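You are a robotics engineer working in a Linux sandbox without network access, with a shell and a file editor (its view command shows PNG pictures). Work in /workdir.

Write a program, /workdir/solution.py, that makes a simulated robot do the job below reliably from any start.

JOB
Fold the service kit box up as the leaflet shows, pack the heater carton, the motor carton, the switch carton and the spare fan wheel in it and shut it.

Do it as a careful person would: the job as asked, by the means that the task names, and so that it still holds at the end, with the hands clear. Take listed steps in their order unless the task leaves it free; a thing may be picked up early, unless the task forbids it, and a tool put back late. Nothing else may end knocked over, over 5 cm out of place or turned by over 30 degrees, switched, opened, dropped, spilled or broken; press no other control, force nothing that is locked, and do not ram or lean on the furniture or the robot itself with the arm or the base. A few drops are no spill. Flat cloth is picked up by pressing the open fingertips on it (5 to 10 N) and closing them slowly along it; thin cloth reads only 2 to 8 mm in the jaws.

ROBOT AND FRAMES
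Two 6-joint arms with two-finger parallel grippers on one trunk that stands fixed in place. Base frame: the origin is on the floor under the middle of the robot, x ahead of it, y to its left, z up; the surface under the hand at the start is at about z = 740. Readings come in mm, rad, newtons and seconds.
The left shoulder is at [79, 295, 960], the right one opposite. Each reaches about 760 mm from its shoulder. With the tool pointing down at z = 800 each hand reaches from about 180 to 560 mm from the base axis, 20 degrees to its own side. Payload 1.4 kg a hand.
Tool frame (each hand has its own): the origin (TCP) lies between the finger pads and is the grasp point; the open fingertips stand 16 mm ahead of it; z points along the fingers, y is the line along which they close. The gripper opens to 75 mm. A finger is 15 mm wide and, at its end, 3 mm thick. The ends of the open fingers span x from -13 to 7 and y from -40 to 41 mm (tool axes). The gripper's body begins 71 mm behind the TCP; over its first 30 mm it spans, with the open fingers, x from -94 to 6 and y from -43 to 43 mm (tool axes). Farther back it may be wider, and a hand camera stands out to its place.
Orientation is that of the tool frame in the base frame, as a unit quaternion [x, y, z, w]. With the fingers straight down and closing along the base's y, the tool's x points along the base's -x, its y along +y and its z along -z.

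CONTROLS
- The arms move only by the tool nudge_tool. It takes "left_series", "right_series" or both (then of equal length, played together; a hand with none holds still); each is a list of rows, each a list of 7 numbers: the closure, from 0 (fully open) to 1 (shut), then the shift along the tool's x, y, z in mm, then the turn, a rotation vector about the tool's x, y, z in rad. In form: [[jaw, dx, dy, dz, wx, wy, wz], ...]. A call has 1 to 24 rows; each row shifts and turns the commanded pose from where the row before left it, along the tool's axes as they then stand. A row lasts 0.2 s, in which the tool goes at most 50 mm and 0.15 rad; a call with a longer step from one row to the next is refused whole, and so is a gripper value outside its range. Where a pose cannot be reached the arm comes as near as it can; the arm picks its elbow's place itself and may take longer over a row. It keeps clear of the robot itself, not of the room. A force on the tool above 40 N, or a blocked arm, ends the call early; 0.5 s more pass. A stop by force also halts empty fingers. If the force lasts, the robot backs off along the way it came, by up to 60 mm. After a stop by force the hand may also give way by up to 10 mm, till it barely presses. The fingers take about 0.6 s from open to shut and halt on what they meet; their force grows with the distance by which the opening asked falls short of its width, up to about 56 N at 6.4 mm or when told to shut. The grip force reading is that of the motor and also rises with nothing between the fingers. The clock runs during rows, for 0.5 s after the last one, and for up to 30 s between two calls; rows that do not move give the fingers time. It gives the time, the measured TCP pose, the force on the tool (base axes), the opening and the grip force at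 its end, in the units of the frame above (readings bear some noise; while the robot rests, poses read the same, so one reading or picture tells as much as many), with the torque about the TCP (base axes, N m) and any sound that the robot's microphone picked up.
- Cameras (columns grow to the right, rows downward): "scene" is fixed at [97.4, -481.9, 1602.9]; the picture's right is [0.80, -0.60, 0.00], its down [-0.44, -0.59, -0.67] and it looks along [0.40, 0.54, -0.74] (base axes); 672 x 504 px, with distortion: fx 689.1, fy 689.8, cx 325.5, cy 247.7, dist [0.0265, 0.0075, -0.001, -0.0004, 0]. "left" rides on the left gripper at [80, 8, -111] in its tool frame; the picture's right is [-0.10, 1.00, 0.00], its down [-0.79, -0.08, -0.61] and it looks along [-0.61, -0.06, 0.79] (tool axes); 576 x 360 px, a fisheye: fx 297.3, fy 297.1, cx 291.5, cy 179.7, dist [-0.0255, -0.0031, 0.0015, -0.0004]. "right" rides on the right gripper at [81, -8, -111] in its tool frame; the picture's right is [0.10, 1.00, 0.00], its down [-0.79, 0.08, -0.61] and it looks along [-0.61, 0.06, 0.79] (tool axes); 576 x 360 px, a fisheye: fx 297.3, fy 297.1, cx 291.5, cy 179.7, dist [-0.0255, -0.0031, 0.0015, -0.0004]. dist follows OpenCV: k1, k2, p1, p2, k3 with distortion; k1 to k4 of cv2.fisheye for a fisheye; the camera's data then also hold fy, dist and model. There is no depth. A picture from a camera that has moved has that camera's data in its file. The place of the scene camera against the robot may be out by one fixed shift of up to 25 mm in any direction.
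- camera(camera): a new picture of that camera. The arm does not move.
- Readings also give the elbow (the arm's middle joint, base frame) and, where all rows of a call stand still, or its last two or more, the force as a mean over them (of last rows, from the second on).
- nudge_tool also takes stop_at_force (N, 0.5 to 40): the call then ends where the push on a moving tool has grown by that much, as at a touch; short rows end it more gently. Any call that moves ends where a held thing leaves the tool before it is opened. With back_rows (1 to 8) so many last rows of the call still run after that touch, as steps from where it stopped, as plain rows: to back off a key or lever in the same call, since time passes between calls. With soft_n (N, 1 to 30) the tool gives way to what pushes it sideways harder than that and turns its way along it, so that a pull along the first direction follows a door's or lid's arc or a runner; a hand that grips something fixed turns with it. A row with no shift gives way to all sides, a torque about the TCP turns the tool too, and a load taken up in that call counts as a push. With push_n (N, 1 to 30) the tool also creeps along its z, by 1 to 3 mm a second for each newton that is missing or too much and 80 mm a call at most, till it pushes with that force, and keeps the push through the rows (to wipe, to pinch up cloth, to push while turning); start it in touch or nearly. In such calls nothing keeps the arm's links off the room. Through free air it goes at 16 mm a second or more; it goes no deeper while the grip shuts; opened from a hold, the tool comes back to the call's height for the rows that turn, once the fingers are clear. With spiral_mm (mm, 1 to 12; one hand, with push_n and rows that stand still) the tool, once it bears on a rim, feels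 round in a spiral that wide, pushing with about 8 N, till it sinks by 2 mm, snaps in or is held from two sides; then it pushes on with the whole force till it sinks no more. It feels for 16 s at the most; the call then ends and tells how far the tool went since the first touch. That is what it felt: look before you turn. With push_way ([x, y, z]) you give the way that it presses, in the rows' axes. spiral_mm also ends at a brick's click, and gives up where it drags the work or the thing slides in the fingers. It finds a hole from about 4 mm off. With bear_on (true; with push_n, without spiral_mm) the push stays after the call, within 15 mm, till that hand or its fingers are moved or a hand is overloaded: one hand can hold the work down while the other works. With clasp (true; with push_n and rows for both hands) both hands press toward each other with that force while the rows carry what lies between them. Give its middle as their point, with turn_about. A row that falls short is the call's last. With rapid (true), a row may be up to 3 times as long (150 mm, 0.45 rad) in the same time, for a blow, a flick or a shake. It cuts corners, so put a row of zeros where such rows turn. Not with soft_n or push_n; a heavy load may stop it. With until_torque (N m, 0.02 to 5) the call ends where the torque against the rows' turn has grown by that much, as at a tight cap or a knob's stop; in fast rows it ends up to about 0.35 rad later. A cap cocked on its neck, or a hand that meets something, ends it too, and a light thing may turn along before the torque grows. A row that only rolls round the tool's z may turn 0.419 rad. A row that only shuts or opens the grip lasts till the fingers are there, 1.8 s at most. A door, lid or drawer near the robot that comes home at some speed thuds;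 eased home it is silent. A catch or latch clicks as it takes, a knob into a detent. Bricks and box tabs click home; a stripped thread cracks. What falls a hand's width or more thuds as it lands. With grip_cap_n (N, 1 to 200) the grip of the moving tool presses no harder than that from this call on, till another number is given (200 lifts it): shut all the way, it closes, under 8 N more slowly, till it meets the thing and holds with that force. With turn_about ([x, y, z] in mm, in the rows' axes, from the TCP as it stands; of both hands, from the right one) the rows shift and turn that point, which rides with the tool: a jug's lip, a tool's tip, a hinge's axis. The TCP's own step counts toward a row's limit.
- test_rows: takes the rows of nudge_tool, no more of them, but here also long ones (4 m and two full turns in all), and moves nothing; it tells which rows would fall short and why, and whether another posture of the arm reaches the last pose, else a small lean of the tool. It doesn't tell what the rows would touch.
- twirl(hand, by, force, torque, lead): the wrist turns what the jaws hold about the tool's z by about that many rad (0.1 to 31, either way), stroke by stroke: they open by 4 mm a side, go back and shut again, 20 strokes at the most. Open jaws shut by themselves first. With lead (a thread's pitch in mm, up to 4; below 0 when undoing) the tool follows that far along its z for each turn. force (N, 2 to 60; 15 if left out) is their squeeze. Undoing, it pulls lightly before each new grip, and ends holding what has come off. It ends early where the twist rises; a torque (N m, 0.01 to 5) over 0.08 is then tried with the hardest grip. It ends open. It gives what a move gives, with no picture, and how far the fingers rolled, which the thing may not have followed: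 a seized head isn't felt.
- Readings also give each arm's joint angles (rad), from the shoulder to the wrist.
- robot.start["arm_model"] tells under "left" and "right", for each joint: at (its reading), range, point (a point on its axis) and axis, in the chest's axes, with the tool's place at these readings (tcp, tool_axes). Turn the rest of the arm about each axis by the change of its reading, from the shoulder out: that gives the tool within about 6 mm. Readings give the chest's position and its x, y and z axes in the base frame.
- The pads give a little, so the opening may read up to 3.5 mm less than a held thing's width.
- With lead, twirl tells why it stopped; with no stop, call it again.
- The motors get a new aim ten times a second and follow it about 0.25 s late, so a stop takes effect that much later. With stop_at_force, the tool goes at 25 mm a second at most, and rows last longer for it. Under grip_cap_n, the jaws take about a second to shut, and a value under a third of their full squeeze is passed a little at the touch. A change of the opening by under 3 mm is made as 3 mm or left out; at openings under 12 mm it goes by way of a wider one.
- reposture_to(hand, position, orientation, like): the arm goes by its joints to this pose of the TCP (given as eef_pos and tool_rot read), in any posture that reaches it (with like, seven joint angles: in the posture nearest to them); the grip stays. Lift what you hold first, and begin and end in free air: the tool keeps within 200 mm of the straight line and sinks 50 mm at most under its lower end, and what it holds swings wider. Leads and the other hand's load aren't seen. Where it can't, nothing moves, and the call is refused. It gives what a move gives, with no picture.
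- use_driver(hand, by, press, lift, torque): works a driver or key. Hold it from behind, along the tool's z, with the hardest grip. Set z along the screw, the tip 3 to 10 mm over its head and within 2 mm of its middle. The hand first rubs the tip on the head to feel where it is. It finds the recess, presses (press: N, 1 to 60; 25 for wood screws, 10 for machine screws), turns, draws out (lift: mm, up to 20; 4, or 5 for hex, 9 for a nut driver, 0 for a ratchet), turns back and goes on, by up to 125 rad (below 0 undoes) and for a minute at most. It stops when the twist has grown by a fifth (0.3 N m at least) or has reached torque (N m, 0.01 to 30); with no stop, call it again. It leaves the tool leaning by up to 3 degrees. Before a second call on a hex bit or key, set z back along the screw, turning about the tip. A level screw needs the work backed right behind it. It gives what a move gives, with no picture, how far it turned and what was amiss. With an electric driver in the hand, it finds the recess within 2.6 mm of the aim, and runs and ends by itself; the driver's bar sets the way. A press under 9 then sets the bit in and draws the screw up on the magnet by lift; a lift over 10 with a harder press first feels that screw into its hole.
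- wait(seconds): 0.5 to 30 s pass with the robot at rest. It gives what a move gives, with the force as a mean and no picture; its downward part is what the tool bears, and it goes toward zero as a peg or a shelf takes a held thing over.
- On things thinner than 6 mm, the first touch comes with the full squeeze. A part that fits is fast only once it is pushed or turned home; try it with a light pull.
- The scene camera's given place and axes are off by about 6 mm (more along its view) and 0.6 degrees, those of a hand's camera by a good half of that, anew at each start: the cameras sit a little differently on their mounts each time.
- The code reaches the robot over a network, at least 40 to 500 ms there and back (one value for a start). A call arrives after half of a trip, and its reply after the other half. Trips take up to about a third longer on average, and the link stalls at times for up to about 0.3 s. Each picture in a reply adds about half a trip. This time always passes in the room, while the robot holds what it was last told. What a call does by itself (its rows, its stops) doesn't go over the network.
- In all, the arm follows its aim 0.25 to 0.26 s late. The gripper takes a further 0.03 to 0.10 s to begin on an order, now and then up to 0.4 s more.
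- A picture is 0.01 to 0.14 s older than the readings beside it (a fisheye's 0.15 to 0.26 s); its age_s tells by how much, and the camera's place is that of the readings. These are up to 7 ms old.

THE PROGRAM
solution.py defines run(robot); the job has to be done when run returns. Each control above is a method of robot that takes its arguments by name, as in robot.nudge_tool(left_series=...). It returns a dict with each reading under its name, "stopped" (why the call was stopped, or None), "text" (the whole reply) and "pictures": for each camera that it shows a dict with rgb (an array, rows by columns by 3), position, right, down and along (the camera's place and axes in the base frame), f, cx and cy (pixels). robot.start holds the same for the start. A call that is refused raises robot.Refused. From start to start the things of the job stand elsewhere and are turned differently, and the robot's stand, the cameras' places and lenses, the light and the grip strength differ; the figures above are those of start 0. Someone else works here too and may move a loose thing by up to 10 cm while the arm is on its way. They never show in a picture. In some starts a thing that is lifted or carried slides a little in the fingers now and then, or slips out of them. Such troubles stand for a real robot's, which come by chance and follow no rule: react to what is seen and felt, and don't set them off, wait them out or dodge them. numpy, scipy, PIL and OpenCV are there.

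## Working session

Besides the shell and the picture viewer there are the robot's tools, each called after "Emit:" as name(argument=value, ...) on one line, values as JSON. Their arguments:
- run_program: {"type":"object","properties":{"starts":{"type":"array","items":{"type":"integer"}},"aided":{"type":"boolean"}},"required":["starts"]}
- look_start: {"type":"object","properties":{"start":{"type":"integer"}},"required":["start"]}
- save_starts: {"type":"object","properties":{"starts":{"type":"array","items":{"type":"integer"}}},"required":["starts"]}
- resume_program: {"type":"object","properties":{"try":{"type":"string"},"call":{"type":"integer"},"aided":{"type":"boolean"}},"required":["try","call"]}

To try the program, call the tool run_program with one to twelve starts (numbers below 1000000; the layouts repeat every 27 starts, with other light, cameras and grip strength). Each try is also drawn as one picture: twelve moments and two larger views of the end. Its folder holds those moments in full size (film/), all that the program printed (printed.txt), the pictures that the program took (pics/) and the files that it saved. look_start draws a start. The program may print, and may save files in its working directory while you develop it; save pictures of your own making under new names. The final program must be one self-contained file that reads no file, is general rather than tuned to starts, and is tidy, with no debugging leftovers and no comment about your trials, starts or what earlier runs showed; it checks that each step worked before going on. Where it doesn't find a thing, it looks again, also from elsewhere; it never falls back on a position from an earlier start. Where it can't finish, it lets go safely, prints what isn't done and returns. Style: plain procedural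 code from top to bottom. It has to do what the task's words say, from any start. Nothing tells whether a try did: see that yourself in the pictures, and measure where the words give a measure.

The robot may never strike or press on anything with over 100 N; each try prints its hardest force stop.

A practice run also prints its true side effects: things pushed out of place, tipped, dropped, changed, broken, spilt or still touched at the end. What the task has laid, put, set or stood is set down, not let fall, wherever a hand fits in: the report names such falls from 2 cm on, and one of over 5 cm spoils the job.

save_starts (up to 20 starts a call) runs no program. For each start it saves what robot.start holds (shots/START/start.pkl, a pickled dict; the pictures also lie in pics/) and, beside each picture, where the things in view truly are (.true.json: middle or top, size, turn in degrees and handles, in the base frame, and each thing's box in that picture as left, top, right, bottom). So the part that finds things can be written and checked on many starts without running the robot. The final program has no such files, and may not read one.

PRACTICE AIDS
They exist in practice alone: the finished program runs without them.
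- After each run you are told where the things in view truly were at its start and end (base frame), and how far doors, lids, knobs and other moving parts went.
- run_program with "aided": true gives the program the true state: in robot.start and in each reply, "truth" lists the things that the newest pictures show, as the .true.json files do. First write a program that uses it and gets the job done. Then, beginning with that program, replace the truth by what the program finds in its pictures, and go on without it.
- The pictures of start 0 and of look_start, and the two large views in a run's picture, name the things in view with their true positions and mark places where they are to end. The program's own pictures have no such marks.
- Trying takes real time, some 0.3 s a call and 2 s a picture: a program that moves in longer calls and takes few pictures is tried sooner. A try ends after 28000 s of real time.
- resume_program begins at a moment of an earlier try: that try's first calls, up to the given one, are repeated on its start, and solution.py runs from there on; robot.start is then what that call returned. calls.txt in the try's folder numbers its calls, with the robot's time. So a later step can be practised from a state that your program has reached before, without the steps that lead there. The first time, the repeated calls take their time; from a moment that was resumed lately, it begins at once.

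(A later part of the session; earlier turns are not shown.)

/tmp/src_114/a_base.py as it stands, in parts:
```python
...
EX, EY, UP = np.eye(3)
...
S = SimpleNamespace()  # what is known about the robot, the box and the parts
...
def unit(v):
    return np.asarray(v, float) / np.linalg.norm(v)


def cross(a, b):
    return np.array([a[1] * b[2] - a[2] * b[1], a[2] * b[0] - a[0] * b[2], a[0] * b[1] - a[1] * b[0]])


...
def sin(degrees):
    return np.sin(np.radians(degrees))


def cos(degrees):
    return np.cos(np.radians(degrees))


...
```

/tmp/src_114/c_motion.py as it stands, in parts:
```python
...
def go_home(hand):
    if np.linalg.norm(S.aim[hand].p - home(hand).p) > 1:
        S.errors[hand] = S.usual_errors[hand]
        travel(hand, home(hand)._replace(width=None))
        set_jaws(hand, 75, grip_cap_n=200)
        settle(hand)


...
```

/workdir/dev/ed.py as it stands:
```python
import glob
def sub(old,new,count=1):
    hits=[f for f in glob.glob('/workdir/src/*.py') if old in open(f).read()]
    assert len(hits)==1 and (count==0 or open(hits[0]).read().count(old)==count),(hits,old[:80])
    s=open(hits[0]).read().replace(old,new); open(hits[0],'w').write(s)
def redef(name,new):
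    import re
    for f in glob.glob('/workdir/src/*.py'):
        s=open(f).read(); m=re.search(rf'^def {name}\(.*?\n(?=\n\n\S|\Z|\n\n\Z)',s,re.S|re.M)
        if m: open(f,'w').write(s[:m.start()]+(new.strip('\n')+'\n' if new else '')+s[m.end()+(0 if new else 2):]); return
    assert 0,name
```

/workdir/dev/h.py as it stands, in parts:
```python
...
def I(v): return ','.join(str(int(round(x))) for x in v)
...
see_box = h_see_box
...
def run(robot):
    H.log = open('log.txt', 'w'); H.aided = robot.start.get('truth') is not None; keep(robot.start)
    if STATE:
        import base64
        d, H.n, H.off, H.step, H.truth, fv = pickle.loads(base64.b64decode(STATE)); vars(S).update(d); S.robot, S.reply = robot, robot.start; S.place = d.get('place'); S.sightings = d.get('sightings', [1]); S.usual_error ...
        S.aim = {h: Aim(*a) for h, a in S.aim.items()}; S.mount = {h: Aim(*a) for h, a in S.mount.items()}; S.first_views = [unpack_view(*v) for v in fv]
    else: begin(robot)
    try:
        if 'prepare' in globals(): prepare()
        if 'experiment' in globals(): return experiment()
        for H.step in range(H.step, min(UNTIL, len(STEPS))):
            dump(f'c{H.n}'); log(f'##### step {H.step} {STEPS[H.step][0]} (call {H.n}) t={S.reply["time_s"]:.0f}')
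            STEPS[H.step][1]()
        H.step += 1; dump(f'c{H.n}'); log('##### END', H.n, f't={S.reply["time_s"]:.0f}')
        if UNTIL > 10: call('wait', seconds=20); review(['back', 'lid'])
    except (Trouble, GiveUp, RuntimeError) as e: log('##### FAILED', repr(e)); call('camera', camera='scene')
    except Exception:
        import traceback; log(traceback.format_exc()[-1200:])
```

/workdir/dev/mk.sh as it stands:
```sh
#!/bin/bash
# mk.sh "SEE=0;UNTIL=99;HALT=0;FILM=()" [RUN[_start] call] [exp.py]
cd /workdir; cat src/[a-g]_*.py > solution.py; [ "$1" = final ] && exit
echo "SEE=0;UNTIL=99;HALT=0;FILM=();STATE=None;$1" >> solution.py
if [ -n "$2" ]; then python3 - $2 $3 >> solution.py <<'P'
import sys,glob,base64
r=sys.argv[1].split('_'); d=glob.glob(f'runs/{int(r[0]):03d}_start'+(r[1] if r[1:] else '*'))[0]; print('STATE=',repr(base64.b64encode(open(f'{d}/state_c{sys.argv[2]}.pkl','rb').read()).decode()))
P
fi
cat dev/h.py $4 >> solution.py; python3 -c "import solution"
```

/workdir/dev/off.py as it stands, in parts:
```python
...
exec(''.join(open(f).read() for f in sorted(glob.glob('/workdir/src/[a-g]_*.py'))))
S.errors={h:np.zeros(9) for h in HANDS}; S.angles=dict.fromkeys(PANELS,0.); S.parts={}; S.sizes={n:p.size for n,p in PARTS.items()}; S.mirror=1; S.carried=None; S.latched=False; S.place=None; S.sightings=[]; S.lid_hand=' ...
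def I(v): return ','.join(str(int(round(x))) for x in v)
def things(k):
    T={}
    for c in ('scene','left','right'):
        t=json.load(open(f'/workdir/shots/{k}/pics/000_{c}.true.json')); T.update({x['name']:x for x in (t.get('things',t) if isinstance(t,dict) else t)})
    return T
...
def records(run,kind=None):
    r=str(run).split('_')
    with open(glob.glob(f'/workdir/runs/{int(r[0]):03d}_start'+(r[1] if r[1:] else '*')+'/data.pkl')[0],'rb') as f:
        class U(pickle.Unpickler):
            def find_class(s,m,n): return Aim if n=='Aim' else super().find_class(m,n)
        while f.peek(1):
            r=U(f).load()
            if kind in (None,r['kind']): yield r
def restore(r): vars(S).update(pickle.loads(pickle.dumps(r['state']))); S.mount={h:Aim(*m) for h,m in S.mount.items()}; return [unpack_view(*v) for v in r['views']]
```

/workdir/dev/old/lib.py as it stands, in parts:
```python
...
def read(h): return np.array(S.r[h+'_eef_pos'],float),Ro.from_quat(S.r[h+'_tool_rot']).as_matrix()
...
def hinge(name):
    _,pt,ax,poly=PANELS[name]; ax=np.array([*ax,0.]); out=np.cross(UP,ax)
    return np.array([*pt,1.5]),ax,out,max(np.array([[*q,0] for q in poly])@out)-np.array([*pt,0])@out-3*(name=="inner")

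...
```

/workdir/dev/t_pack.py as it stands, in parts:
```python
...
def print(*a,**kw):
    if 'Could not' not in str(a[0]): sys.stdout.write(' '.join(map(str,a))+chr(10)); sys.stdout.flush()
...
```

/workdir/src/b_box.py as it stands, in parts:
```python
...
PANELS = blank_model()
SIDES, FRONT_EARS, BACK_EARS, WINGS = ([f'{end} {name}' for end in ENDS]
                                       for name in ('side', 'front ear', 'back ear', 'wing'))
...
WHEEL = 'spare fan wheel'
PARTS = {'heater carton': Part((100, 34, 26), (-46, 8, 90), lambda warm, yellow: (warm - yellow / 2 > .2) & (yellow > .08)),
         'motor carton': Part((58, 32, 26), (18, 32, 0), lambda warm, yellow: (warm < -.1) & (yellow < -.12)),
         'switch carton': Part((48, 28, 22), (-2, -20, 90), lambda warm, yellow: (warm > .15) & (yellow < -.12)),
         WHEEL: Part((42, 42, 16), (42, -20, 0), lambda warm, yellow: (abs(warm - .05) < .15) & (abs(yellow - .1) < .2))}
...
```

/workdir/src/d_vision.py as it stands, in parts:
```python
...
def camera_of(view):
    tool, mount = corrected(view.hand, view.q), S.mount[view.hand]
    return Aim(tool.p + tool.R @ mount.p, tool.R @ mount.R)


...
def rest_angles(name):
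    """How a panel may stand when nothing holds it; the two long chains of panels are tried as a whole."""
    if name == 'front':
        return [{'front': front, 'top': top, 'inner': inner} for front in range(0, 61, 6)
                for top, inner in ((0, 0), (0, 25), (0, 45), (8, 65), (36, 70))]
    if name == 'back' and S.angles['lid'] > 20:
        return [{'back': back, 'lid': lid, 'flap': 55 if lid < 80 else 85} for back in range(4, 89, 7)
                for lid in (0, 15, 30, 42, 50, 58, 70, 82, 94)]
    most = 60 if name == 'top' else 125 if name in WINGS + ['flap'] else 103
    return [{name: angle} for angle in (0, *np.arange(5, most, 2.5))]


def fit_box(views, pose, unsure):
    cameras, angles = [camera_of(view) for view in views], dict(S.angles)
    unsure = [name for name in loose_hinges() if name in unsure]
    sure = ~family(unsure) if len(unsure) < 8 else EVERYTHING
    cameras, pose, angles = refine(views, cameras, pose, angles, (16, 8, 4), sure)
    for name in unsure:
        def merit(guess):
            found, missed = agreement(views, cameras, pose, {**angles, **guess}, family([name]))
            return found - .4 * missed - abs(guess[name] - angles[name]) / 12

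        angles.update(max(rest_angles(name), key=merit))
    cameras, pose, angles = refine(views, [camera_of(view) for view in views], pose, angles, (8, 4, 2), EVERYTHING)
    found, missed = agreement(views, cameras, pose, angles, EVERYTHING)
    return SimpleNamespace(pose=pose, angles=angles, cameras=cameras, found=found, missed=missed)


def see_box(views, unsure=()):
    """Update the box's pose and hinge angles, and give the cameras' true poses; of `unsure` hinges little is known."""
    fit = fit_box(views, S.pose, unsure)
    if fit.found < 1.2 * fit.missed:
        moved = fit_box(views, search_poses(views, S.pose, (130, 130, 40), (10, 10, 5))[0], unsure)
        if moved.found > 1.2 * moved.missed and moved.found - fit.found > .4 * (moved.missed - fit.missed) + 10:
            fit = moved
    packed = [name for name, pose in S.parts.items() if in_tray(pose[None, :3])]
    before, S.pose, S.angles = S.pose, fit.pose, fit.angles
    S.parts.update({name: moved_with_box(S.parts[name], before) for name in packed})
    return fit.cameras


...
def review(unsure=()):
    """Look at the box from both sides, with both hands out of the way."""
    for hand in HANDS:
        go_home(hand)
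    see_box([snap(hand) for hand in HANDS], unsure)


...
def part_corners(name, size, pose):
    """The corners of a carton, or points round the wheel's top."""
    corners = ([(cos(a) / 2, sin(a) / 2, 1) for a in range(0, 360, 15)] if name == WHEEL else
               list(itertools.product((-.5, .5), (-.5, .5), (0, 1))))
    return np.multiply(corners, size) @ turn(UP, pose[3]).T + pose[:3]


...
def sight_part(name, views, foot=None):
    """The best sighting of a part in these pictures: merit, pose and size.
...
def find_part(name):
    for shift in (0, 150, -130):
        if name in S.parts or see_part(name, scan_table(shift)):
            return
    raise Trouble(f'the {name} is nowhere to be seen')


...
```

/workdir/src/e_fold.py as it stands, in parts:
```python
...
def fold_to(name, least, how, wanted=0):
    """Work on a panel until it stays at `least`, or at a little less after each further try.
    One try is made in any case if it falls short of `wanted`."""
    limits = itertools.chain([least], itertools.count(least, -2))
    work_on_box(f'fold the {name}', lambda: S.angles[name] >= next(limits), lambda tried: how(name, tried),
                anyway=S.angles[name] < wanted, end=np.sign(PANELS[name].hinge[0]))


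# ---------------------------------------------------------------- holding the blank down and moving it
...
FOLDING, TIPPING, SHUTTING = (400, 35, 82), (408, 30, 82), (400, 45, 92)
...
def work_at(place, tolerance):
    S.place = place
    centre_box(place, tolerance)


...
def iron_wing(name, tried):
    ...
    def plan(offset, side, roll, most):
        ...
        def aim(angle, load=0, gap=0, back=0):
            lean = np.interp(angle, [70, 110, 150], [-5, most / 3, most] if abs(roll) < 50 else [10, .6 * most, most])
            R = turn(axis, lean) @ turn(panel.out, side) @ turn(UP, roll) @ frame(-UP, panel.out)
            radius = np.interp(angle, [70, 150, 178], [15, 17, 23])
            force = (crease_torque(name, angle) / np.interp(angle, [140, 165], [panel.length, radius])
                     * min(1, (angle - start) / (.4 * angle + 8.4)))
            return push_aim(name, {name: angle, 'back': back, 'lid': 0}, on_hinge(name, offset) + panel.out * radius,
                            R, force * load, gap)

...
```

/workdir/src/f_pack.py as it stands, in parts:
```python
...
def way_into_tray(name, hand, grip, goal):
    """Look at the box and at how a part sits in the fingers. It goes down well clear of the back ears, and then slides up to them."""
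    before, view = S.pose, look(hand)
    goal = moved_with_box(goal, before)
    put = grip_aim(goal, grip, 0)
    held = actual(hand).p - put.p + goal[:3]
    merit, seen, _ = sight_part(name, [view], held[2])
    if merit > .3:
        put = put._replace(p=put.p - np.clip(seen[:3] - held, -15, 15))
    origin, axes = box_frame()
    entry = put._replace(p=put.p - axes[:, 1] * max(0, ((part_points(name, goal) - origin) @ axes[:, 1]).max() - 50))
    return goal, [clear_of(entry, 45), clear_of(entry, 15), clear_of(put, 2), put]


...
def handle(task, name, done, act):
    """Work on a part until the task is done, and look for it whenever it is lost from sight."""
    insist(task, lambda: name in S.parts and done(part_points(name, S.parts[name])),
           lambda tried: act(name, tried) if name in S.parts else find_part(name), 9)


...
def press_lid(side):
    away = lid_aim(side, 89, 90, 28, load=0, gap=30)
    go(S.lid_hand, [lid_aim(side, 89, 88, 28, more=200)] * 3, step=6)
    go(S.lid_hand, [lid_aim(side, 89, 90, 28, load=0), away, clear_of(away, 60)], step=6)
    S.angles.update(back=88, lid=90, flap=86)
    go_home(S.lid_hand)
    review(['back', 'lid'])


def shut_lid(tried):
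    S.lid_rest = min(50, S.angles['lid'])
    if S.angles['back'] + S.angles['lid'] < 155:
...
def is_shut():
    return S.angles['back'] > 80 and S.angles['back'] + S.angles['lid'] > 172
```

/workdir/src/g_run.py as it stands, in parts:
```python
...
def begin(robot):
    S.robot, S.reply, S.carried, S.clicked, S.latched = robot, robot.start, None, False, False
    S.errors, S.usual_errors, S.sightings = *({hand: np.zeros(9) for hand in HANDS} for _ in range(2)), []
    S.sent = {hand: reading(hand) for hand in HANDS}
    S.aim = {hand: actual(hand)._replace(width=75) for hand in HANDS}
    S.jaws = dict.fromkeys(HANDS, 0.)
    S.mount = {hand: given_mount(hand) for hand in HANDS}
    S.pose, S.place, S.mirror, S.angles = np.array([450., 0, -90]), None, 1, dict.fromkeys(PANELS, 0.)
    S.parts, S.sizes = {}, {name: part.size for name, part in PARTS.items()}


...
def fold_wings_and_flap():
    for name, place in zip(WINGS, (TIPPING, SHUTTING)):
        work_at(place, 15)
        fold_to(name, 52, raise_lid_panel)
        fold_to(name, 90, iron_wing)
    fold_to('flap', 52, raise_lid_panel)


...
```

```bash
cd /workdir && awk '/pack the spare fan wheel try 0/,/step 9/' runs/116_start4/log.txt | grep -vE 'go_home|settle' | cut -c1-190; awk '/pack the heater carton try 0/,/pack the switch/' runs/116_start5/log.txt | grep -vE 'go_home|settle' | cut -c1-190
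```

```text
=== pack the spare fan wheel try 0 (call 851, step 8)
   OPT pack:1834<handle right 0.19 42 z-49,-12,-87 x84,20,-50 3
#853 travel:535<take_up r:-286,319,83 e2,-1,2 F-9,-2,0 o72 g0 | 
   PART spare fan wheel 650,-295,740,8 -290,314,0 err [-4.9, 3.1, 0.0, -72.5]
#856 take_up:1701<carry r:-292,315,39 e-1,1,3 F9,2,1 o72 g0 | 
   PART spare fan wheel 648,-295,740,8 -288,314,0 err [-6.8, 3.0, 0.0, -72.5]
#859 take_up:1701<carry r:-296,313,6 e-1,1,2 F-1,0,1 o72 g0 | 
#860 take_up:1702<carry r:-296,313,5 e-1,2,1 F0,0,0 o41 g13 | 
#861 carry:1729<pack r:-291,314,33 e1,-1,-6 F8,1,0 o36 g0 | 
#862 travel:535<carry r:-291,313,37 e-340,337,-34 F0,0,0 o7 g0 |  STOP stopped in row 1 (right hand): the held thing left the tool; the commanded pose is now the measured one
   TROUBLE stopped in row 1 (right hand): the held thing left the tool; the commanded pose is now the measured one
#863 withdraw:1139<back_off r:-278,316,110 e1,0,-3 F2,1,-2 o27 g0 | 
   SEE#870 review:895<handle 394,47,-96 NBE=0 err [-0.4, -0.7, 0.3] NBE=0/94 BAD
=== pack the spare fan wheel try 1 (call 870, step 8)
#871 travel:535<scan_table l:119,-172,234 e-3,0,0 F-3,0,1 o75 g0 | 
#874 travel:535<scan_table l:13,-181,235 e0,1,0 F0,1,1 o75 g0 | 
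#880 travel:535<scan_table r:76,285,234 e0,-1,-1 F3,2,-2 o75 g0 | 
#883 travel:535<scan_table r:-32,273,236 e1,-2,1 F-1,-1,0 o75 g0 | 
   PART spare fan wheel 649,-308,740,5 -289,328,0 err [1.6, -1.1, 0.0, 59.5]
=== pack the spare fan wheel try 2 (call 888, step 8)
   OPT pack:1834<handle right 0.20 42 z-49,-9,-87 x85,15,-50 3
#890 travel:535<take_up r:-277,331,81 e2,1,-1 F10,1,0 o72 g0 | 
   PART spare fan wheel 643,-304,740,5 -282,325,0 err [-4.9, 2.9, 0.0, 59.5]
#893 take_up:1701<carry r:-284,325,39 e-1,1,3 F5,1,0 o72 g0 | 
   PART spare fan wheel 641,-304,740,5 -281,325,0 err [-6.4, 3.2, 0.0, 59.5]
#896 take_up:1701<carry r:-286,323,4 e2,0,0 F5,0,1 o72 g0 | 
#897 take_up:1702<carry r:-288,323,4 e0,0,0 F-1,-1,-1 o44 g10 | 
#898 carry:1729<pack r:-282,323,33 e1,0,-5 F-5,0,-2 o44 g9 | 
#899 travel:535<carry r:-109,78,86 e-158,102,15 F-8,-6,0 o44 g9 | 
#900 travel:535<carry r:48,-23,73 e-1,1,1 F-1,0,1 o44 g10 | 
   SEE#902 look:884<way_into_tray 395,48,-96  err [-0.3, -0.2, -0.2] NBE=0/94 BAD tip 0,0,-1
#903 carry:1735<pack r:61,-28,56 e-1,-1,1 F-3,-4,0 o44 g9 | 
#904 carry:1735<pack r:61,-27,25 e-1,0,1 F3,3,1 o44 g10 | 
#905 carry:1735<pack r:61,-29,13 e-2,-2,3 F0,0,0 o44 g10 | 
#906 carry:1735<pack r:60,-29,12 e-2,-3,5 F-1,-1,2 o42 g12 | 
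#907 carry:1738<pack r:60,-29,11 e-3,-3,4 F0,0,1 o48 g0 | 
#908 carry:1739<pack r:55,-18,77 e3,1,-7 F0,-1,-2 o48 g0 | 
   SEE#910 look:884<carry 393,46,-96  err [1.5, -2.7, -0.6] NBE=0/94 BAD tip -1,0,-2
   PART spare fan wheel 337,78,743,144 60,-26,3 err [4.7, -2.2, 0.0, 54.4]
   SEE#918 review:895<finish 392,47,-95  err [-0.3, -1.4, -0.1] NBE=0/94 BAD
=== pack the spare fan wheel try 3 (call 918, step 8)
   OPT park:1793<pack left 0.15 42 z-22,13,-97 x84,-48,-26 157
#921 travel:535<take_up l:63,-27,89 e-1,1,2 F-5,3,0 o50 g0 | 
   PART spare fan wheel 334,76,743,145 60,-23,3 err [1.8, -4.1, 0.0, 54.9]
#924 take_up:1701<carry l:58,-22,42 e-2,1,2 F0,0,0 o50 g0 | 
   PART spare fan wheel 535,-149,740,145 -160,183,0 err [203.2, -228.5, -3.0, 54.9]
   TROUBLE the spare fan wheel has been moved
#927 withdraw:1139<back_off l:65,-28,119 e1,-2,-2 F1,-1,-3 o70 g0 | 
   SEE#934 review:895<handle 392,47,-95 NW=99 err [-0.2, -1.5, 0.7] NBE=0/94 BAD
=== pack the spare fan wheel try 4 (call 934, step 8)
   OPT pack:1834<handle right 0.25 42 z-22,13,-97 x84,-48,-26 31
#937 travel:535<take_up r:-154,181,88 e3,2,4 F8,4,-1 o74 g0 | 
   PART spare fan wheel False False BAD
   TROUBLE the spare fan wheel is no longer there
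#940 withdraw:1139<back_off r:-148,178,170 e1,0,3 F2,1,0 o74 g0 | 
   SEE#947 review:895<handle 392,47,-95  err [-0.3, -1.3, 0.7] NBE=0/94 BAD
=== pack the spare fan wheel try 5 (call 947, step 8)
#948 travel:535<scan_table l:116,-171,235 e-2,2,0 F0,-1,0 o75 g0 | 
#951 travel:535<scan_table l:8,-181,234 e-1,1,-1 F-1,1,2 o75 g0 | 
#957 travel:535<scan_table r:74,285,234 e-1,0,-1 F-2,0,2 o74 g0 | 
#960 travel:535<scan_table r:-35,275,235 e-1,-1,0 F-1,0,1 o74 g0 | 
   PART spare fan wheel 331,76,743,-12 63,-22,3 err [-0.2, -5.2, 0.0, 78.3]
=== pack the spare fan wheel try 6 (call 965, step 8)
   OPT park:1793<pack left 0.16 42 z0,0,-100 x99,-11,0 77
#970 travel:535<take_up l:64,-24,90 e1,-1,3 F-4,2,0 o50 g0 | 
   PART spare fan wheel 334,77,743,-12 60,-25,3 err [3.0, -3.3, 0.0, 78.3]
#973 take_up:1701<carry l:61,-22,43 e0,2,4 F0,0,0 o50 g0 | 
   PART spare fan wheel 333,78,743,-12 61,-25,3 err [1.9, -3.1, 0.0, 78.3]
#976 take_up:1701<carry l:59,-23,9 e-2,3,6 F1,0,2 o50 g0 | 
#977 take_up:1702<carry l:59,-24,9 e-2,2,5 F0,1,2 o43 g11 | 
#978 carry:1729<park l:60,-26,41 e1,-1,-3 F-4,3,-2 o43 g11 | 
#979 travel:535<carry l:35,-250,29 e0,0,0 F-2,0,1 o43 g11 | 
#980 carry:1735<park l:34,-250,21 e-1,1,2 F2,0,2 o43 g10 | 
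#981 carry:1735<park l:34,-251,5 e-1,0,3 F0,0,0 o43 g11 | 
#982 carry:1738<park l:35,-251,4 e-1,0,2 F0,1,0 o62 g0 | 
#983 carry:1739<park l:38,-251,80 e3,0,-2 F3,1,-2 o62 g0 | 
   PART spare fan wheel 376,301,740,0 39,-251,0 err [-3.9, 1.0, 0.0, 80.0]
   SEE#992 review:895<finish 389,48,-95 NW=96 err [-0.7, -1.3, -0.1] NBE=0/94 BAD
=== pack the spare fan wheel try 7 (call 992, step 8)
   OPT pack:1834<handle left 0.30 42 z0,0,-100 x100,9,0 23
#996 travel:535<take_up l:35,-252,89 e-1,-2,5 F-1,0,2 o72 g0 | 
   PART spare fan wheel 376,300,740,0 35,-249,0 err [-3.7, -0.2, 0.0, 80.0]
#999 take_up:1701<carry l:34,-249,38 e-1,0,2 F-1,0,1 o72 g0 | 
   PART spare fan wheel 375,300,740,0 37,-249,0 err [-5.0, -0.2, 0.0, 80.0]
#1002 take_up:1701<carry l:37,-249,4 e-1,0,2 F0,0,1 o72 g0 | 
#1003 take_up:1702<carry l:38,-249,2 e1,0,0 F1,0,1 o43 g13 | 
#1004 carry:1729<pack l:42,-248,34 e3,1,-3 F3,0,-2 o44 g15 | 
#1005 travel:535<carry l:40,-19,70 e-2,1,2 F-4,2,0 o43 g11 | 
   SEE#1007 look:884<way_into_tray 390,48,-95 NW=99 err [0.4, -2.2, -0.4] NBE=0/94 BAD tip 0,-1,0
#1008 carry:1735<pack l:40,-20,55 e-2,0,3 F0,0,2 o43 g11 | 
#1009 carry:1735<pack l:42,-20,23 e-2,-1,4 F0,0,1 o43 g11 | 
#1010 carry:1735<pack l:43,-20,8 e0,-1,2 F0,0,2 o43 g11 | 
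#1011 carry:1735<pack l:43,-21,7 e1,-2,2 F1,-1,0 o43 g11 | 
#1012 carry:1738<pack l:43,-20,6 e0,-1,1 F1,-1,0 o48 g0 | 
#1013 carry:1739<pack l:44,-22,80 e2,-3,-5 F0,0,-1 o48 g0 | 
   SEE#1015 look:884<carry 390,47,-95  err [0.2, -2.3, -0.3] NBE=0/94 BAD tip 0,-1,-1
   PART spare fan wheel 352,72,743,-5 40,-21,3 err [-1.6, -1.6, 0.0, 80.7]
   SEE#1022 review:895<finish 389,48,-95 NW=96 err [-0.9, -1.4, -0.1] NBE=0/94 BAD
##### step 9 shut the box (call 1022) t=1773
=== pack the heater carton try 0 (call 838, step 8)
   OPT pack:1834<handle left 0.29 34 z0,0,-100 x100,10,0 5
#840 travel:535<take_up l:-33,-231,88 e0,-1,1 F-4,0,0 o64 g0 | 
   PART heater carton 446,233,740,2 -37,-187,0 err [0.5, 0.5, 0.0, -0.2]
   TROUBLE the heater carton has been moved
#843 withdraw:1139<back_off l:-32,-230,164 e1,0,-4 F1,0,-1 o75 g0 | 
   SEE#850 review:895<handle 396,49,-94  err [-1.2, -0.7, 0.1] 
=== pack the heater carton try 1 (call 850, step 8)
   OPT pack:1834<handle left 0.29 34 z0,0,-100 x100,10,0 5
#852 travel:535<take_up l:-36,-187,88 e1,0,1 F-7,0,0 o64 g0 | 
   PART heater carton 447,233,740,2 -38,-187,0 err [1.0, 0.4, 0.0, 0.0]
#855 take_up:1701<carry l:-39,-187,42 e-2,0,3 F-5,0,0 o64 g0 | 
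   PART heater carton 446,232,740,2 -38,-187,0 err [0.8, 0.0, 0.0, 0.0]
#858 take_up:1701<carry l:-38,-187,8 e-2,-1,3 F-2,1,2 o64 g0 | 
#859 take_up:1702<carry l:-37,-187,6 e-1,0,1 F2,0,0 o33 g14 | 
#860 carry:1729<pack l:-35,-187,36 e2,-1,-5 F1,0,-1 o33 g14 | 
#861 travel:535<carry l:-47,9,73 e-1,1,1 F-2,1,1 o33 g15 | 
   SEE#863 look:884<way_into_tray 399,49,-94 NW=100 err [0.9, -0.8, -0.4]  tip 0,0,-1
#864 carry:1735<pack l:-45,2,55 e0,1,0 F-3,3,0 o33 g15 | 
#865 carry:1735<pack l:-45,1,27 e0,2,2 F0,1,0 o33 g15 | 
#866 carry:1735<pack l:-44,5,10 e1,-2,0 F3,-1,0 o33 g15 | 
#867 carry:1735<pack l:-46,9,10 e1,-1,0 F1,-3,1 o33 g15 | 
#868 carry:1738<pack l:-47,9,10 e0,0,0 F2,-2,1 o40 g0 | 
#869 carry:1739<pack l:-45,9,84 e1,-1,-6 F1,0,-1 o40 g0 | 
   SEE#871 look:884<carry 399,48,-94  err [1.6, -1.4, -0.5]  tip 0,0,-1
   PART heater carton 446,37,743,-94 -47,7,3 err [0.9, -2.0, 0.0, -0.0]
   SEE#878 review:895<finish 397,49,-94  err [-0.5, -0.4, 0.0] 
=== pack the motor carton try 0 (call 878, step 8)
   OPT park:1793<pack left -0.09 32 z-68,18,-71 x68,-18,-71 19
#880 travel:535<take_up l:-276,-129,82 e1,-1,1 F12,-2,1 o62 g0 | 
   PART motor carton 686,151,740,159 -281,-121,0 err [-5.4, 2.3, 0.0, -0.6]
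#883 take_up:1701<carry l:-281,-122,40 e2,-1,1 F4,-1,0 o62 g0 | 
   PART motor carton 692,147,740,159 -287,-118,0 err [0.4, -1.5, 0.0, -0.7]
#886 take_up:1701<carry l:-301,-117,12 e-1,-3,2 F7,-1,0 o62 g0 | 
#887 take_up:1702<carry l:-300,-115,10 e0,-1,0 F-3,1,0 o32 g14 | 
#888 carry:1729<park l:-290,-118,32 e3,-1,-10 F-3,0,-2 o32 g14 | 
#889 travel:535<carry l:-79,-306,29 e4,1,-7 F-2,-1,-1 o32 g14 | 
#890 carry:1735<park l:-80,-307,24 e3,0,-2 F0,0,2 o32 g14 | 
#891 carry:1735<park l:-84,-308,14 e1,0,2 F2,0,2 o32 g14 | 
#892 carry:1738<park l:-85,-308,14 e1,0,2 F1,0,1 o52 g0 | 
#893 carry:1739<park l:-66,-305,82 e2,1,-3 F-1,0,-2 o52 g0 | 
   PART motor carton 488,351,740,181 -70,-308,0 err [-1.3, 1.8, 0.0, 0.5]
   SEE#902 review:895<finish 397,49,-94  err [-0.9, -0.5, 0.1] 
=== pack the motor carton try 1 (call 902, step 8)
   OPT pack:1834<handle left 0.30 32 z0,0,-100 x100,8,0 9
#904 travel:535<take_up l:-71,-308,89 e0,0,2 F-5,-1,-1 o62 g0 | 
   PART motor carton 489,350,740,180 -71,-307,0 err [-0.8, 0.7, 0.0, -0.3]
#907 take_up:1701<carry l:-72,-307,42 e-1,0,3 F2,0,0 o62 g0 | 
   PART motor carton 489,350,740,180 -71,-306,0 err [-1.0, 0.2, 0.0, -0.1]
#910 take_up:1701<carry l:-72,-307,8 e-2,-1,3 F-7,-3,-1 o62 g0 | 
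#911 take_up:1702<carry l:-71,-307,5 e0,-1,1 F-1,0,0 o32 g14 | 
#912 carry:1729<pack l:-68,-307,34 e2,0,-7 F4,0,-2 o32 g14 | 
#913 travel:535<carry l:-7,-5,105 e-25,-37,33 F-3,1,-1 o32 g15 | 
#914 travel:535<carry l:17,31,73 e-1,-1,1 F-6,4,0 o32 g14 | 
   SEE#916 look:884<way_into_tray 398,48,-94 flap=62 err [0.4, -1.8, -0.0]  tip 0,0,0
#917 carry:1735<pack l:20,31,57 e-2,-1,1 F-1,-1,0 o32 g14 | 
#918 carry:1735<pack l:22,32,26 e-1,-1,2 F3,-3,0 o32 g15 | 
#919 carry:1735<pack l:21,32,12 e-1,-1,2 F0,0,0 o32 g14 | 
#920 carry:1735<pack l:22,32,11 e-1,0,2 F0,0,0 o32 g15 | 
#921 carry:1738<pack l:22,32,10 e0,0,1 F0,-1,1 o38 g0 | 
#922 carry:1739<pack l:24,30,84 e1,-2,-4 F4,-2,-1 o38 g0 | 
   SEE#924 look:884<carry 398,47,-94 FBE=95 err [0.6, -2.4, -0.1] FBE=95/90 tip 0,0,0
   PART motor carton 375,17,743,-184 21,31,3 err [0.7, -1.2, 0.0, -0.7]
   SEE#931 review:895<finish 397,49,-94 flap=59 FBE=91 err [-0.7, -0.6, 0.1] 
=== pack the switch carton try 0 (call 931, step 8)
```

```bash
cd /workdir && python3 dev/show.py 116_4 855,858,902,910,926,1001 1.0; cat > /tmp/t2.py <<'E'
exec(open('/workdir/dev/off.py').read())
for run in '113_1 113_12 113_16 114_3 114_4 114_6 114_9 116_4 116_5 116_10 116_11'.split():
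    try: recs=list(records(run,'part'))
    except Exception as e: continue
    for r in recs:
        if r['name']==WHEEL and len(r['views'])==1:
            v,=restore(r); m,p,_=sight_part(WHEEL,[v]); t=r['tparts'][WHEEL]
            if p is None: continue
            c=camera_of(v).p; s=t[:3]+UP*16-c; d=unit(s*(1,1,0))
            print(run,r['n'],f'merit {m:.2f} dist {np.linalg.norm(s):.0f} inc {np.degrees(np.arccos(-unit(s)[2])):.0f} along {(p-t)[:3]@d:.1f} across {(p-t)[:3]@cross(UP,d):.1f} z {t[2]:.0f}')
E
python3 /tmp/t2.py
```

```text
113_1 69 merit 0.75 dist 215 inc 23 along -0.9 across 0.1 z 740
113_1 72 merit 0.70 dist 174 inc 29 along -2.7 across 0.8 z 740
113_1 82 merit 0.75 dist 210 inc 24 along -0.4 across -0.3 z 740
113_1 918 merit 0.68 dist 212 inc 35 along -4.2 across -0.6 z 740
113_1 921 merit 0.62 dist 174 inc 43 along -6.4 across -0.5 z 740
113_1 935 merit 0.13 dist 202 inc 39 along 112.0 across 261.9 z 742
113_12 927 merit 0.75 dist 214 inc 23 along -1.4 across 1.7 z 740
113_12 930 merit 0.66 dist 172 inc 30 along -4.2 across 2.0 z 740
113_12 943 merit 0.75 dist 205 inc 26 along -1.7 across 1.6 z 743
113_16 938 merit 0.93 dist 219 inc 23 along -3.1 across -0.2 z 740
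113_16 941 merit 0.92 dist 177 inc 29 along -6.3 across -0.3 z 740
113_16 955 merit 0.35 dist 209 inc 24 along 1.9 across 2.8 z 741
114_3 881 merit 0.75 dist 209 inc 35 along -5.8 across -0.0 z 740
114_3 884 merit 0.56 dist 144 inc 29 along -1.5 across -0.7 z 740
114_3 896 merit 0.72 dist 210 inc 36 along 0.1 across -2.0 z 740
114_3 899 merit 0.61 dist 171 inc 43 along -2.5 across -1.7 z 740
114_3 913 merit 0.76 dist 205 inc 38 along -2.7 across 0.2 z 743
114_4 1028 merit 0.92 dist 203 inc 47 along -4.4 across 4.6 z 740
114_4 1031 merit 0.82 dist 172 inc 56 along -9.0 across 4.8 z 740
114_4 1045 merit 0.88 dist 205 inc 52 along -1.8 across 1.4 z 743
114_6 69 merit 0.61 dist 192 inc 47 along -5.7 across -1.3 z 740
114_6 72 merit 0.61 dist 163 inc 57 along -7.3 across -3.0 z 740
114_6 83 merit 0.58 dist 193 inc 50 along -7.7 across -0.5 z 740
114_6 890 merit 0.68 dist 202 inc 36 along -3.9 across -1.1 z 740
114_6 893 merit 0.60 dist 164 inc 43 along -6.2 across -0.9 z 740
114_9 93 merit 0.82 dist 217 inc 22 along -1.7 across 0.4 z 740
114_9 96 merit 0.69 dist 174 inc 30 along -3.2 across 1.1 z 740
114_9 106 merit 0.77 dist 210 inc 26 along -2.2 across -0.1 z 740
114_9 945 merit 0.70 dist 212 inc 35 along -2.0 across -0.5 z 740
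114_9 948 merit 0.62 dist 173 inc 43 along -2.8 across -0.4 z 740
116_4 855 merit 0.92 dist 201 inc 47 along -4.2 across 4.0 z 740
116_4 858 merit 0.90 dist 170 inc 56 along -6.1 across 4.2 z 740
116_4 892 merit 0.92 dist 202 inc 47 along -4.3 across 3.7 z 740
116_4 895 merit 0.88 dist 170 inc 56 along -6.0 across 4.0 z 740
116_4 910 merit 0.77 dist 199 inc 50 along -5.2 across -0.7 z 743
116_4 923 merit 0.47 dist 206 inc 34 along 3.9 across -2.2 z 743
116_4 926 merit 0.49 dist 163 inc 41 along 299.8 across -60.1 z 743
116_4 972 merit 0.70 dist 214 inc 22 along 3.7 across -2.6 z 743
116_4 975 merit 0.43 dist 170 inc 27 along 2.5 across -2.7 z 743
116_4 985 merit 0.75 dist 210 inc 24 along -4.0 across 0.8 z 740
116_4 998 merit 0.79 dist 217 inc 23 along -3.6 across -0.6 z 740
116_4 1001 merit 0.67 dist 172 inc 30 along -5.0 across -0.5 z 740
116_4 1015 merit 0.73 dist 207 inc 25 along -1.4 across -1.9 z 743
116_5 69 merit 0.77 dist 217 inc 24 along -1.4 across 0.2 z 740
116_5 72 merit 0.68 dist 174 inc 30 along -2.9 across 0.0 z 740
116_5 82 merit 0.79 dist 208 inc 25 along -2.7 across 0.5 z 740
116_5 964 merit 0.68 dist 210 inc 35 along -4.0 across -0.1 z 740
116_5 967 merit 0.63 dist 172 inc 43 along -6.9 across 0.6 z 740
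116_5 982 merit 0.57 dist 204 inc 37 along -1.7 across 0.0 z 743
116_10 118 merit 0.75 dist 210 inc 24 along -3.5 across 0.4 z 740
116_10 121 merit 0.65 dist 169 inc 31 along -5.6 across 0.8 z 740
116_10 132 merit 0.73 dist 202 inc 25 along -1.7 across 0.5 z 740
116_10 935 merit 0.73 dist 210 inc 25 along -1.2 across 0.6 z 740
116_10 938 merit 0.66 dist 169 inc 31 along -1.9 across 0.4 z 740
116_10 953 merit 0.77 dist 204 inc 25 along -2.5 across 0.5 z 743
116_11 93 merit 0.75 dist 213 inc 23 along -0.7 across -1.2 z 740
116_11 96 merit 0.64 dist 170 inc 29 along -2.3 across -1.2 z 740
116_11 106 merit 0.77 dist 205 inc 24 along -2.8 across -0.6 z 740
116_11 937 merit 0.69 dist 207 inc 33 along -3.0 across 0.7 z 740
116_11 940 merit 0.60 dist 170 inc 42 along -5.5 across 1.3 z 740
116_11 955 merit 0.56 dist 200 inc 36 along -4.4 across 0.4 z 743
```

View /workdir/v/s.png

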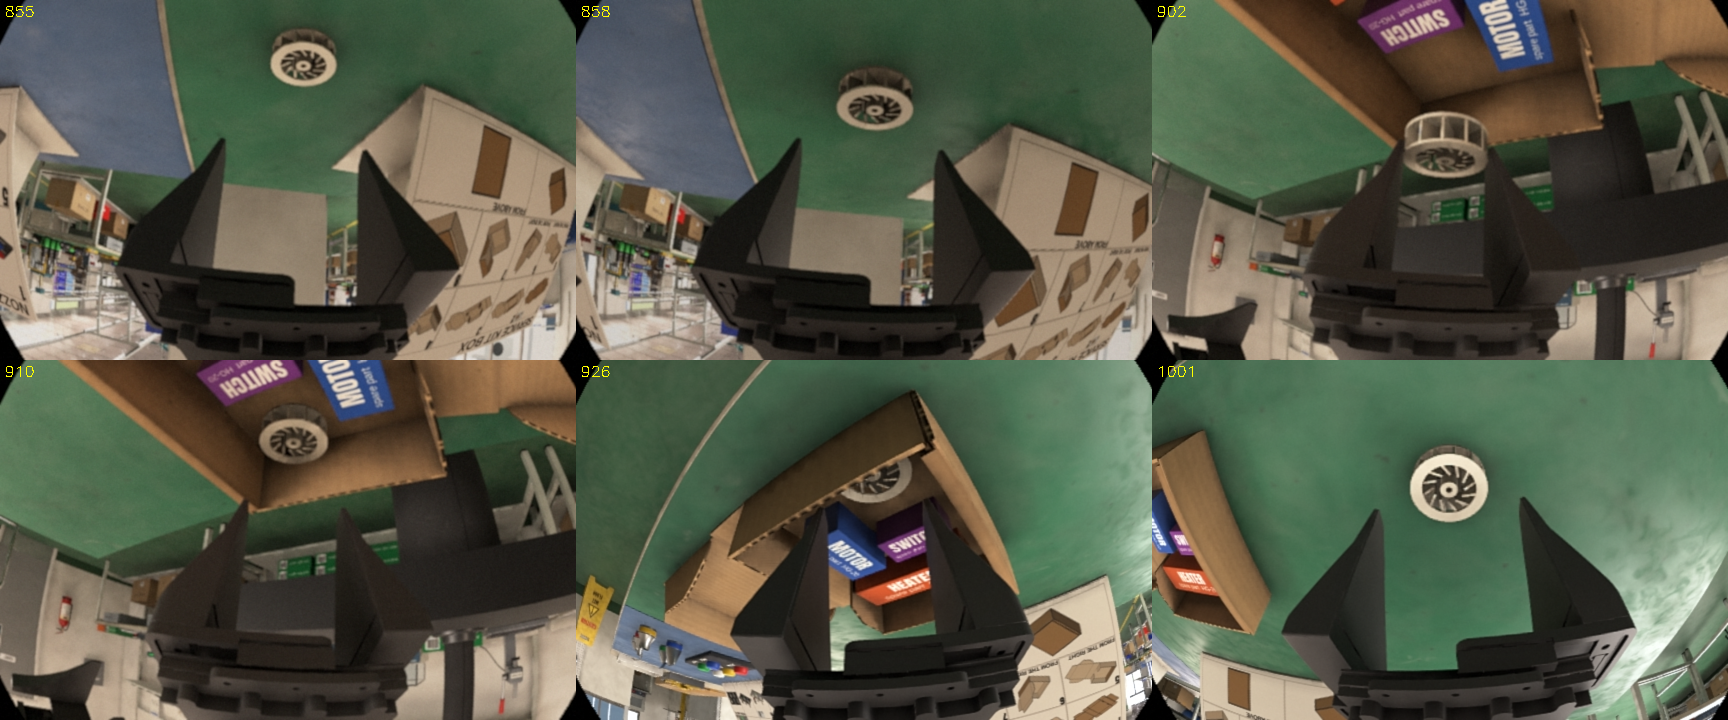

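```bash
cd /workdir && python3 - <<'E'
exec(open('/workdir/dev/off.py').read())
print({n:things(4)[n].get('size') for n in PARTS})
R=[]
for run in '113_1 113_12 113_16 114_3 114_4 114_6 114_9 116_4 116_5 116_10 116_11'.split():
    R+=[r for r in records(run,'part') if r['name']==WHEEL and len(r['views'])==1]
for dia in (42,43,44,45):
    PARTS[WHEEL]=PARTS[WHEEL]._replace(size=(dia,dia,16)); out=[]
    for r in R:
        v,=restore(r); m,p,_=sight_part(WHEEL,[v]); t=r['tparts'][WHEEL]
        if p is None: continue
        c=camera_of(v).p; s=t[:3]+UP*16-c; d=unit(s*(1,1,0)); e=(p-t)[:3]@d
        if abs(e)<30: out.append((m,e,np.linalg.norm(s)))
    o=np.array(out); print(dia,len(o),'merit',o[:,0].mean().round(2),'near',o[o[:,2]<185,1].mean().round(1),o[o[:,2]<185,1].std().round(1),'far',o[o[:,2]>185,1].mean().round(1),o[o[:,2]>185,1].std().round(1))
E
```

```text
{'heater carton': [100.0, 34.0, 26.0], 'motor carton': [58.0, 32.0, 26.0], 'switch carton': [48.0, 28.0, 22.0], 'spare fan wheel': [42.0, 42.0, 16.0]}
42 59 merit 0.71 near -4.4 2.5 far -2.4 2.3
43 59 merit 0.72 near -3.1 2.1 far -2.3 2.1
44 59 merit 0.73 near -2.6 1.8 far -1.6 1.9
45 59 merit 0.73 near -1.6 1.5 far -0.9 1.7
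```

```bash
cd /workdir && python3 - <<'E'
exec(open('/workdir/dev/ed.py').read())
sub('''    """The corners of a carton, or points round the wheel's top."""
    corners = ([(cos(a) / 2, sin(a) / 2, 1) for a in range(0, 360, 15)] if name == WHEEL else''','''    """The corners of a carton, or points round the wheel's top, whose bright rim looks a little wider than it is."""
    corners = ([(.54 * cos(a), .54 * sin(a), 1) for a in range(0, 360, 15)] if name == WHEEL else''')
sub("    if merit > .3:\n        put = put._replace","    if merit > .3 and name != WHEEL:\n        put = put._replace")
sub("np.interp(angle, [140, 165], [panel.length, radius])","np.interp(angle, [140, far], [panel.length, radius])")
sub("else find_part(name), 9)","else find_part(name), 12)")
sub('''        fold_to(name, 90, iron_wing)
    fold_to('flap', 52, raise_lid_panel)
''','''        fold_to(name, 90, iron_wing, wanted=130)
    fold_to('flap', 52, raise_lid_panel)
    review(WINGS)
    for name, place in zip(WINGS, (TIPPING, SHUTTING)):
        if S.angles[name] < 87:  # a crease goes on springing back for a while
            work_at(place, 15)
            fold_to(name, 90, iron_wing)
''')
E
python3 /tmp/t2.py | awk '{print $10}' | sort -n | tr '\n' ' '; sed -n '/^def work_at/,/^def /p;/^def centre_box/,/^def /p;/^def finish/,/^def /p' src/e_fold.py; grep -n 'search_poses\|fit_box(' src/*.py dev/*.py | cut -c1-140
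```

```text
-4.4 -3.9 -3.9 -3.6 -3.2 -2.8 -2.8 -2.7 -2.7 -2.5 -2.5 -2.3 -2.3 -2.3 -2.0 -1.9 -1.9 -1.8 -1.8 -1.8 -1.5 -1.5 -1.5 -1.3 -1.2 -1.2 -1.2 -0.9 -0.9 -0.8 -0.7 -0.6 -0.6 -0.6 -0.5 -0.5 -0.5 -0.5 -0.4 -0.4 -0.3 -0.2 -0.1 0.1 0.1 0.2 0.3 0.4 0.7 0.8 0.9 1.0 1.0 1.1 1.5 1.8 2.6 2.7 3.5 114.5 300.4 def finish(hand, unsure=()):
    """Take the working hand and then the holding hand away, and see how the box stands."""
    go_home(hand)
    holder = other(hand)
    if S.aim[holder].force is not None:
        go(holder, [clear_of(S.aim[holder]), clear_of(S.aim[holder], 75)], step=15)
    review(unsure)


def upright(name, lean, flip):
def centre_box(place, tolerance):
    goal, tolerances = work_pose(place), itertools.count(tolerance, 3)
    insist('bring the box in front of the robot', lambda: abs(offset_to(goal) * (1, 1, 3)).max() < next(tolerances),
           lambda tried: shift_box(goal, tried), 6)


def work_at(place, tolerance):
def work_at(place, tolerance):
    S.place = place
    centre_box(place, tolerance)


# ---------------------------------------------------------------- raising a panel from the table

def scoop_aim(name, offset, R, inside, tilt, span, press=0, lift=0, width=None, share=0, pull=0):
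src/d_vision.py:260:def search_poses(views, centre, spans, steps):
src/d_vision.py:288:def fit_box(views, pose, unsure):
src/d_vision.py:306:    fit = fit_box(views, S.pose, unsure)
src/d_vision.py:308:        moved = fit_box(views, search_poses(views, S.pose, (130, 130, 40), (10, 10, 5))[0], unsure)
src/d_vision.py:482:        pose = search_poses([view], pose, (45, 45, 9), (5, 5, 3))[0]
src/d_vision.py:493:            poses = search_poses([view], (460, 0, 0), (200, 340, 175), (20, 20, 10))
dev/show.py:10:                pose,ang=(r['tpose'],{**S.angles,**r['tangles']}) if sys.argv[4]=='t' else (lambda f:(f.pose,f.angles))(fit_b
dev/t1.py:6:    poses=search_poses([v],map_cameras([v]),(460,0,0),(200,340,175),(20,20,10)); t2=time.time(); turned=next(p for p in poses if
dev/t_shut.py:6:            f=fit_box(views,S.pose,r['unsure'])
```

```bash
cd /workdir && python3 - <<'E'
exec(open('/workdir/dev/ed.py').read())
sub("    review(WINGS)\n","")
sub('''    return SimpleNamespace(pose=pose, angles=angles, cameras=cameras, found=found, missed=missed)''','''    return SimpleNamespace(pose=pose, angles=angles, cameras=cameras, merit=found - .4 * missed, trust=found / (missed + 1))''')
sub('''    if fit.found < 1.2 * fit.missed:
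''','''    if fit.trust < 1.2:
''')
sub('''        if moved.found > 1.2 * moved.missed and moved.found - fit.found > .4 * (moved.missed - fit.missed) + 10:''','''        if moved.trust > np.clip(3 * fit.trust, .7, 1.2) and moved.merit > fit.merit + 10:''')
sub("before, S.pose, S.angles = S.pose, fit.pose, fit.angles","before, S.pose, S.angles, S.trust = S.pose, fit.pose, fit.angles, fit.trust")
sub('''    go_home(S.lid_hand)
    review(['back', 'lid'])
''','''    go_home(S.lid_hand)
    review(['back', 'lid'])
    if S.trust < .6:
        S.angles.update(back=50, lid=35, flap=60)
        review(['back', 'lid'])
''')
sub("    return S.angles['back'] > 80 and","    return S.trust > .6 and S.angles['back'] > 80 and")
sub("    return [{name: angle} for angle in (0, *np.arange(5, most, 2.5))]","    return [{name: angle} for angle in (0, *np.arange(5, most, 2.5)) if angle >= S.creased.get(name, 0) - 25]")
sub('''                anyway=S.angles[name] < wanted, end=np.sign(PANELS[name].hinge[0]))
''','''                anyway=S.angles[name] < wanted, end=np.sign(PANELS[name].hinge[0]))
    S.creased[name] = least
''')
sub("    S.parts, S.sizes = {}, {","    S.creased, S.parts, S.sizes = {}, {}, {")
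E
sed -i 's/^S.errors={h/S.creased={}; S.errors={h/' dev/off.py
sed -i "s/S.place = d.get('place');/S.place = d.get('place'); S.creased = d.get('creased', {}); S.trust = d.get('trust', 2); S.edges = d.get('edges', (-600, 420));/" dev/h.py
cat > /tmp/t3.py <<'E'
exec(open('/workdir/dev/off.py').read())
for r in records('116_11','box'):
    if r['n']==1016:
        views=restore(r); see_box(views,r['unsure']); print(S.trust,I(S.pose),I([S.angles[k] for k in('back','lid','flap')]))
        S.angles.update(back=50, lid=35, flap=60); see_box(views,r['unsure']); print(S.trust,I(S.pose),I([S.angles[k] for k in('back','lid','flap')]),r['tpose'])
        see_box(views,[]); print(S.trust,I(S.pose),I([S.angles[k] for k in('back','lid','flap')]),r['tpose'])
E
python3 /tmp/t3.py; grep -n 'found\b' src/*.py | cut -c1-120
```

```text
0.8332302095613934 408,123,-99 51,19,56
0.8439003877466131 408,123,-99 51,19,56 [408.02316106 125.21401292 -99.        ]
0.9139266380165867 408,122,-99 48,23,55 [408.02316106 125.21401292 -99.        ]
src/d_vision.py:122:        offset, found = strongest(outer - inner, offsets, 12)
src/d_vision.py:124:                       change, 0, np.repeat([3., .3], 3), found / .4 ** 2, reach / 4)
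src/d_vision.py:216:    places, found, missed = placed(pose, angles), 0, 0
src/d_vision.py:223:        found += weight @ support
src/d_vision.py:225:    return found, missed
src/d_vision.py:252:            offset, found = strongest(rim_strength(view, pixels, normals, backed, offsets)[0], offse
src/d_vision.py:253:            found &= ~backed | (reach < 5)
src/d_vision.py:254:            matches.append((index[found], (pixels + normals * offset[:, None])[found], normals[found
src/d_vision.py:255:                            np.where(backed[found], .1, .5)))
src/d_vision.py:295:            found, missed = agreement(views, cameras, pose, {**angles, **guess}, family([name]))
src/d_vision.py:296:            return found - .4 * missed - abs(guess[name] - angles[name]) / 12
src/d_vision.py:300:    found, missed = agreement(views, cameras, pose, angles, EVERYTHING)
src/d_vision.py:301:    return SimpleNamespace(pose=pose, angles=angles, cameras=cameras, merit=found - .4 * missed, tru
src/d_vision.py:484:        found, missed = agreement([view], cameras, pose, S.angles, flat)
src/d_vision.py:485:        fits.append((found - missed, cameras[0], pose))
src/e_fold.py:76:        found = ranked(((hand, [hold_aim(hand, spot, shape, lift=75), hold_aim(hand, spot, shape, 20)],
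src/e_fold.py:79:        holds[hand] = [(hold, swept(hold._replace(aims=hold.aims[1:]))) for hold in found]
```

```bash
cd /workdir && cat > dev/t_trust.py <<'E'
exec(open('/workdir/dev/off.py').read())
for run in sys.argv[1:]:
    low=[]
    for r in records(run,'box'):
        views=restore(r); f=fit_box(views,S.pose,r['unsure'])
        if f.trust<1.2: low.append(round(f.trust,1))
        if f.trust<.45:
            see_box(views,r['unsure']); print(run,r['n'],r['where'],round(f.trust,2),round(S.trust,2),I(f.pose),'->',I(S.pose),'true',I(r['tpose']),flush=True)
    print(run,sorted(map(float,low)),flush=True)
E
(OMP_NUM_THREADS=1 nice python3 dev/t_trust.py 116_4 116_5 116_10 116_11 > /tmp/trust.txt 2>&1 &) ; dev/mk.sh "SEE=2;HALT=0;UNTIL=99;FILM=()"; rm -rf /tmp/src_117; cp -r src /tmp/src_117
```

```text
(no output)
```

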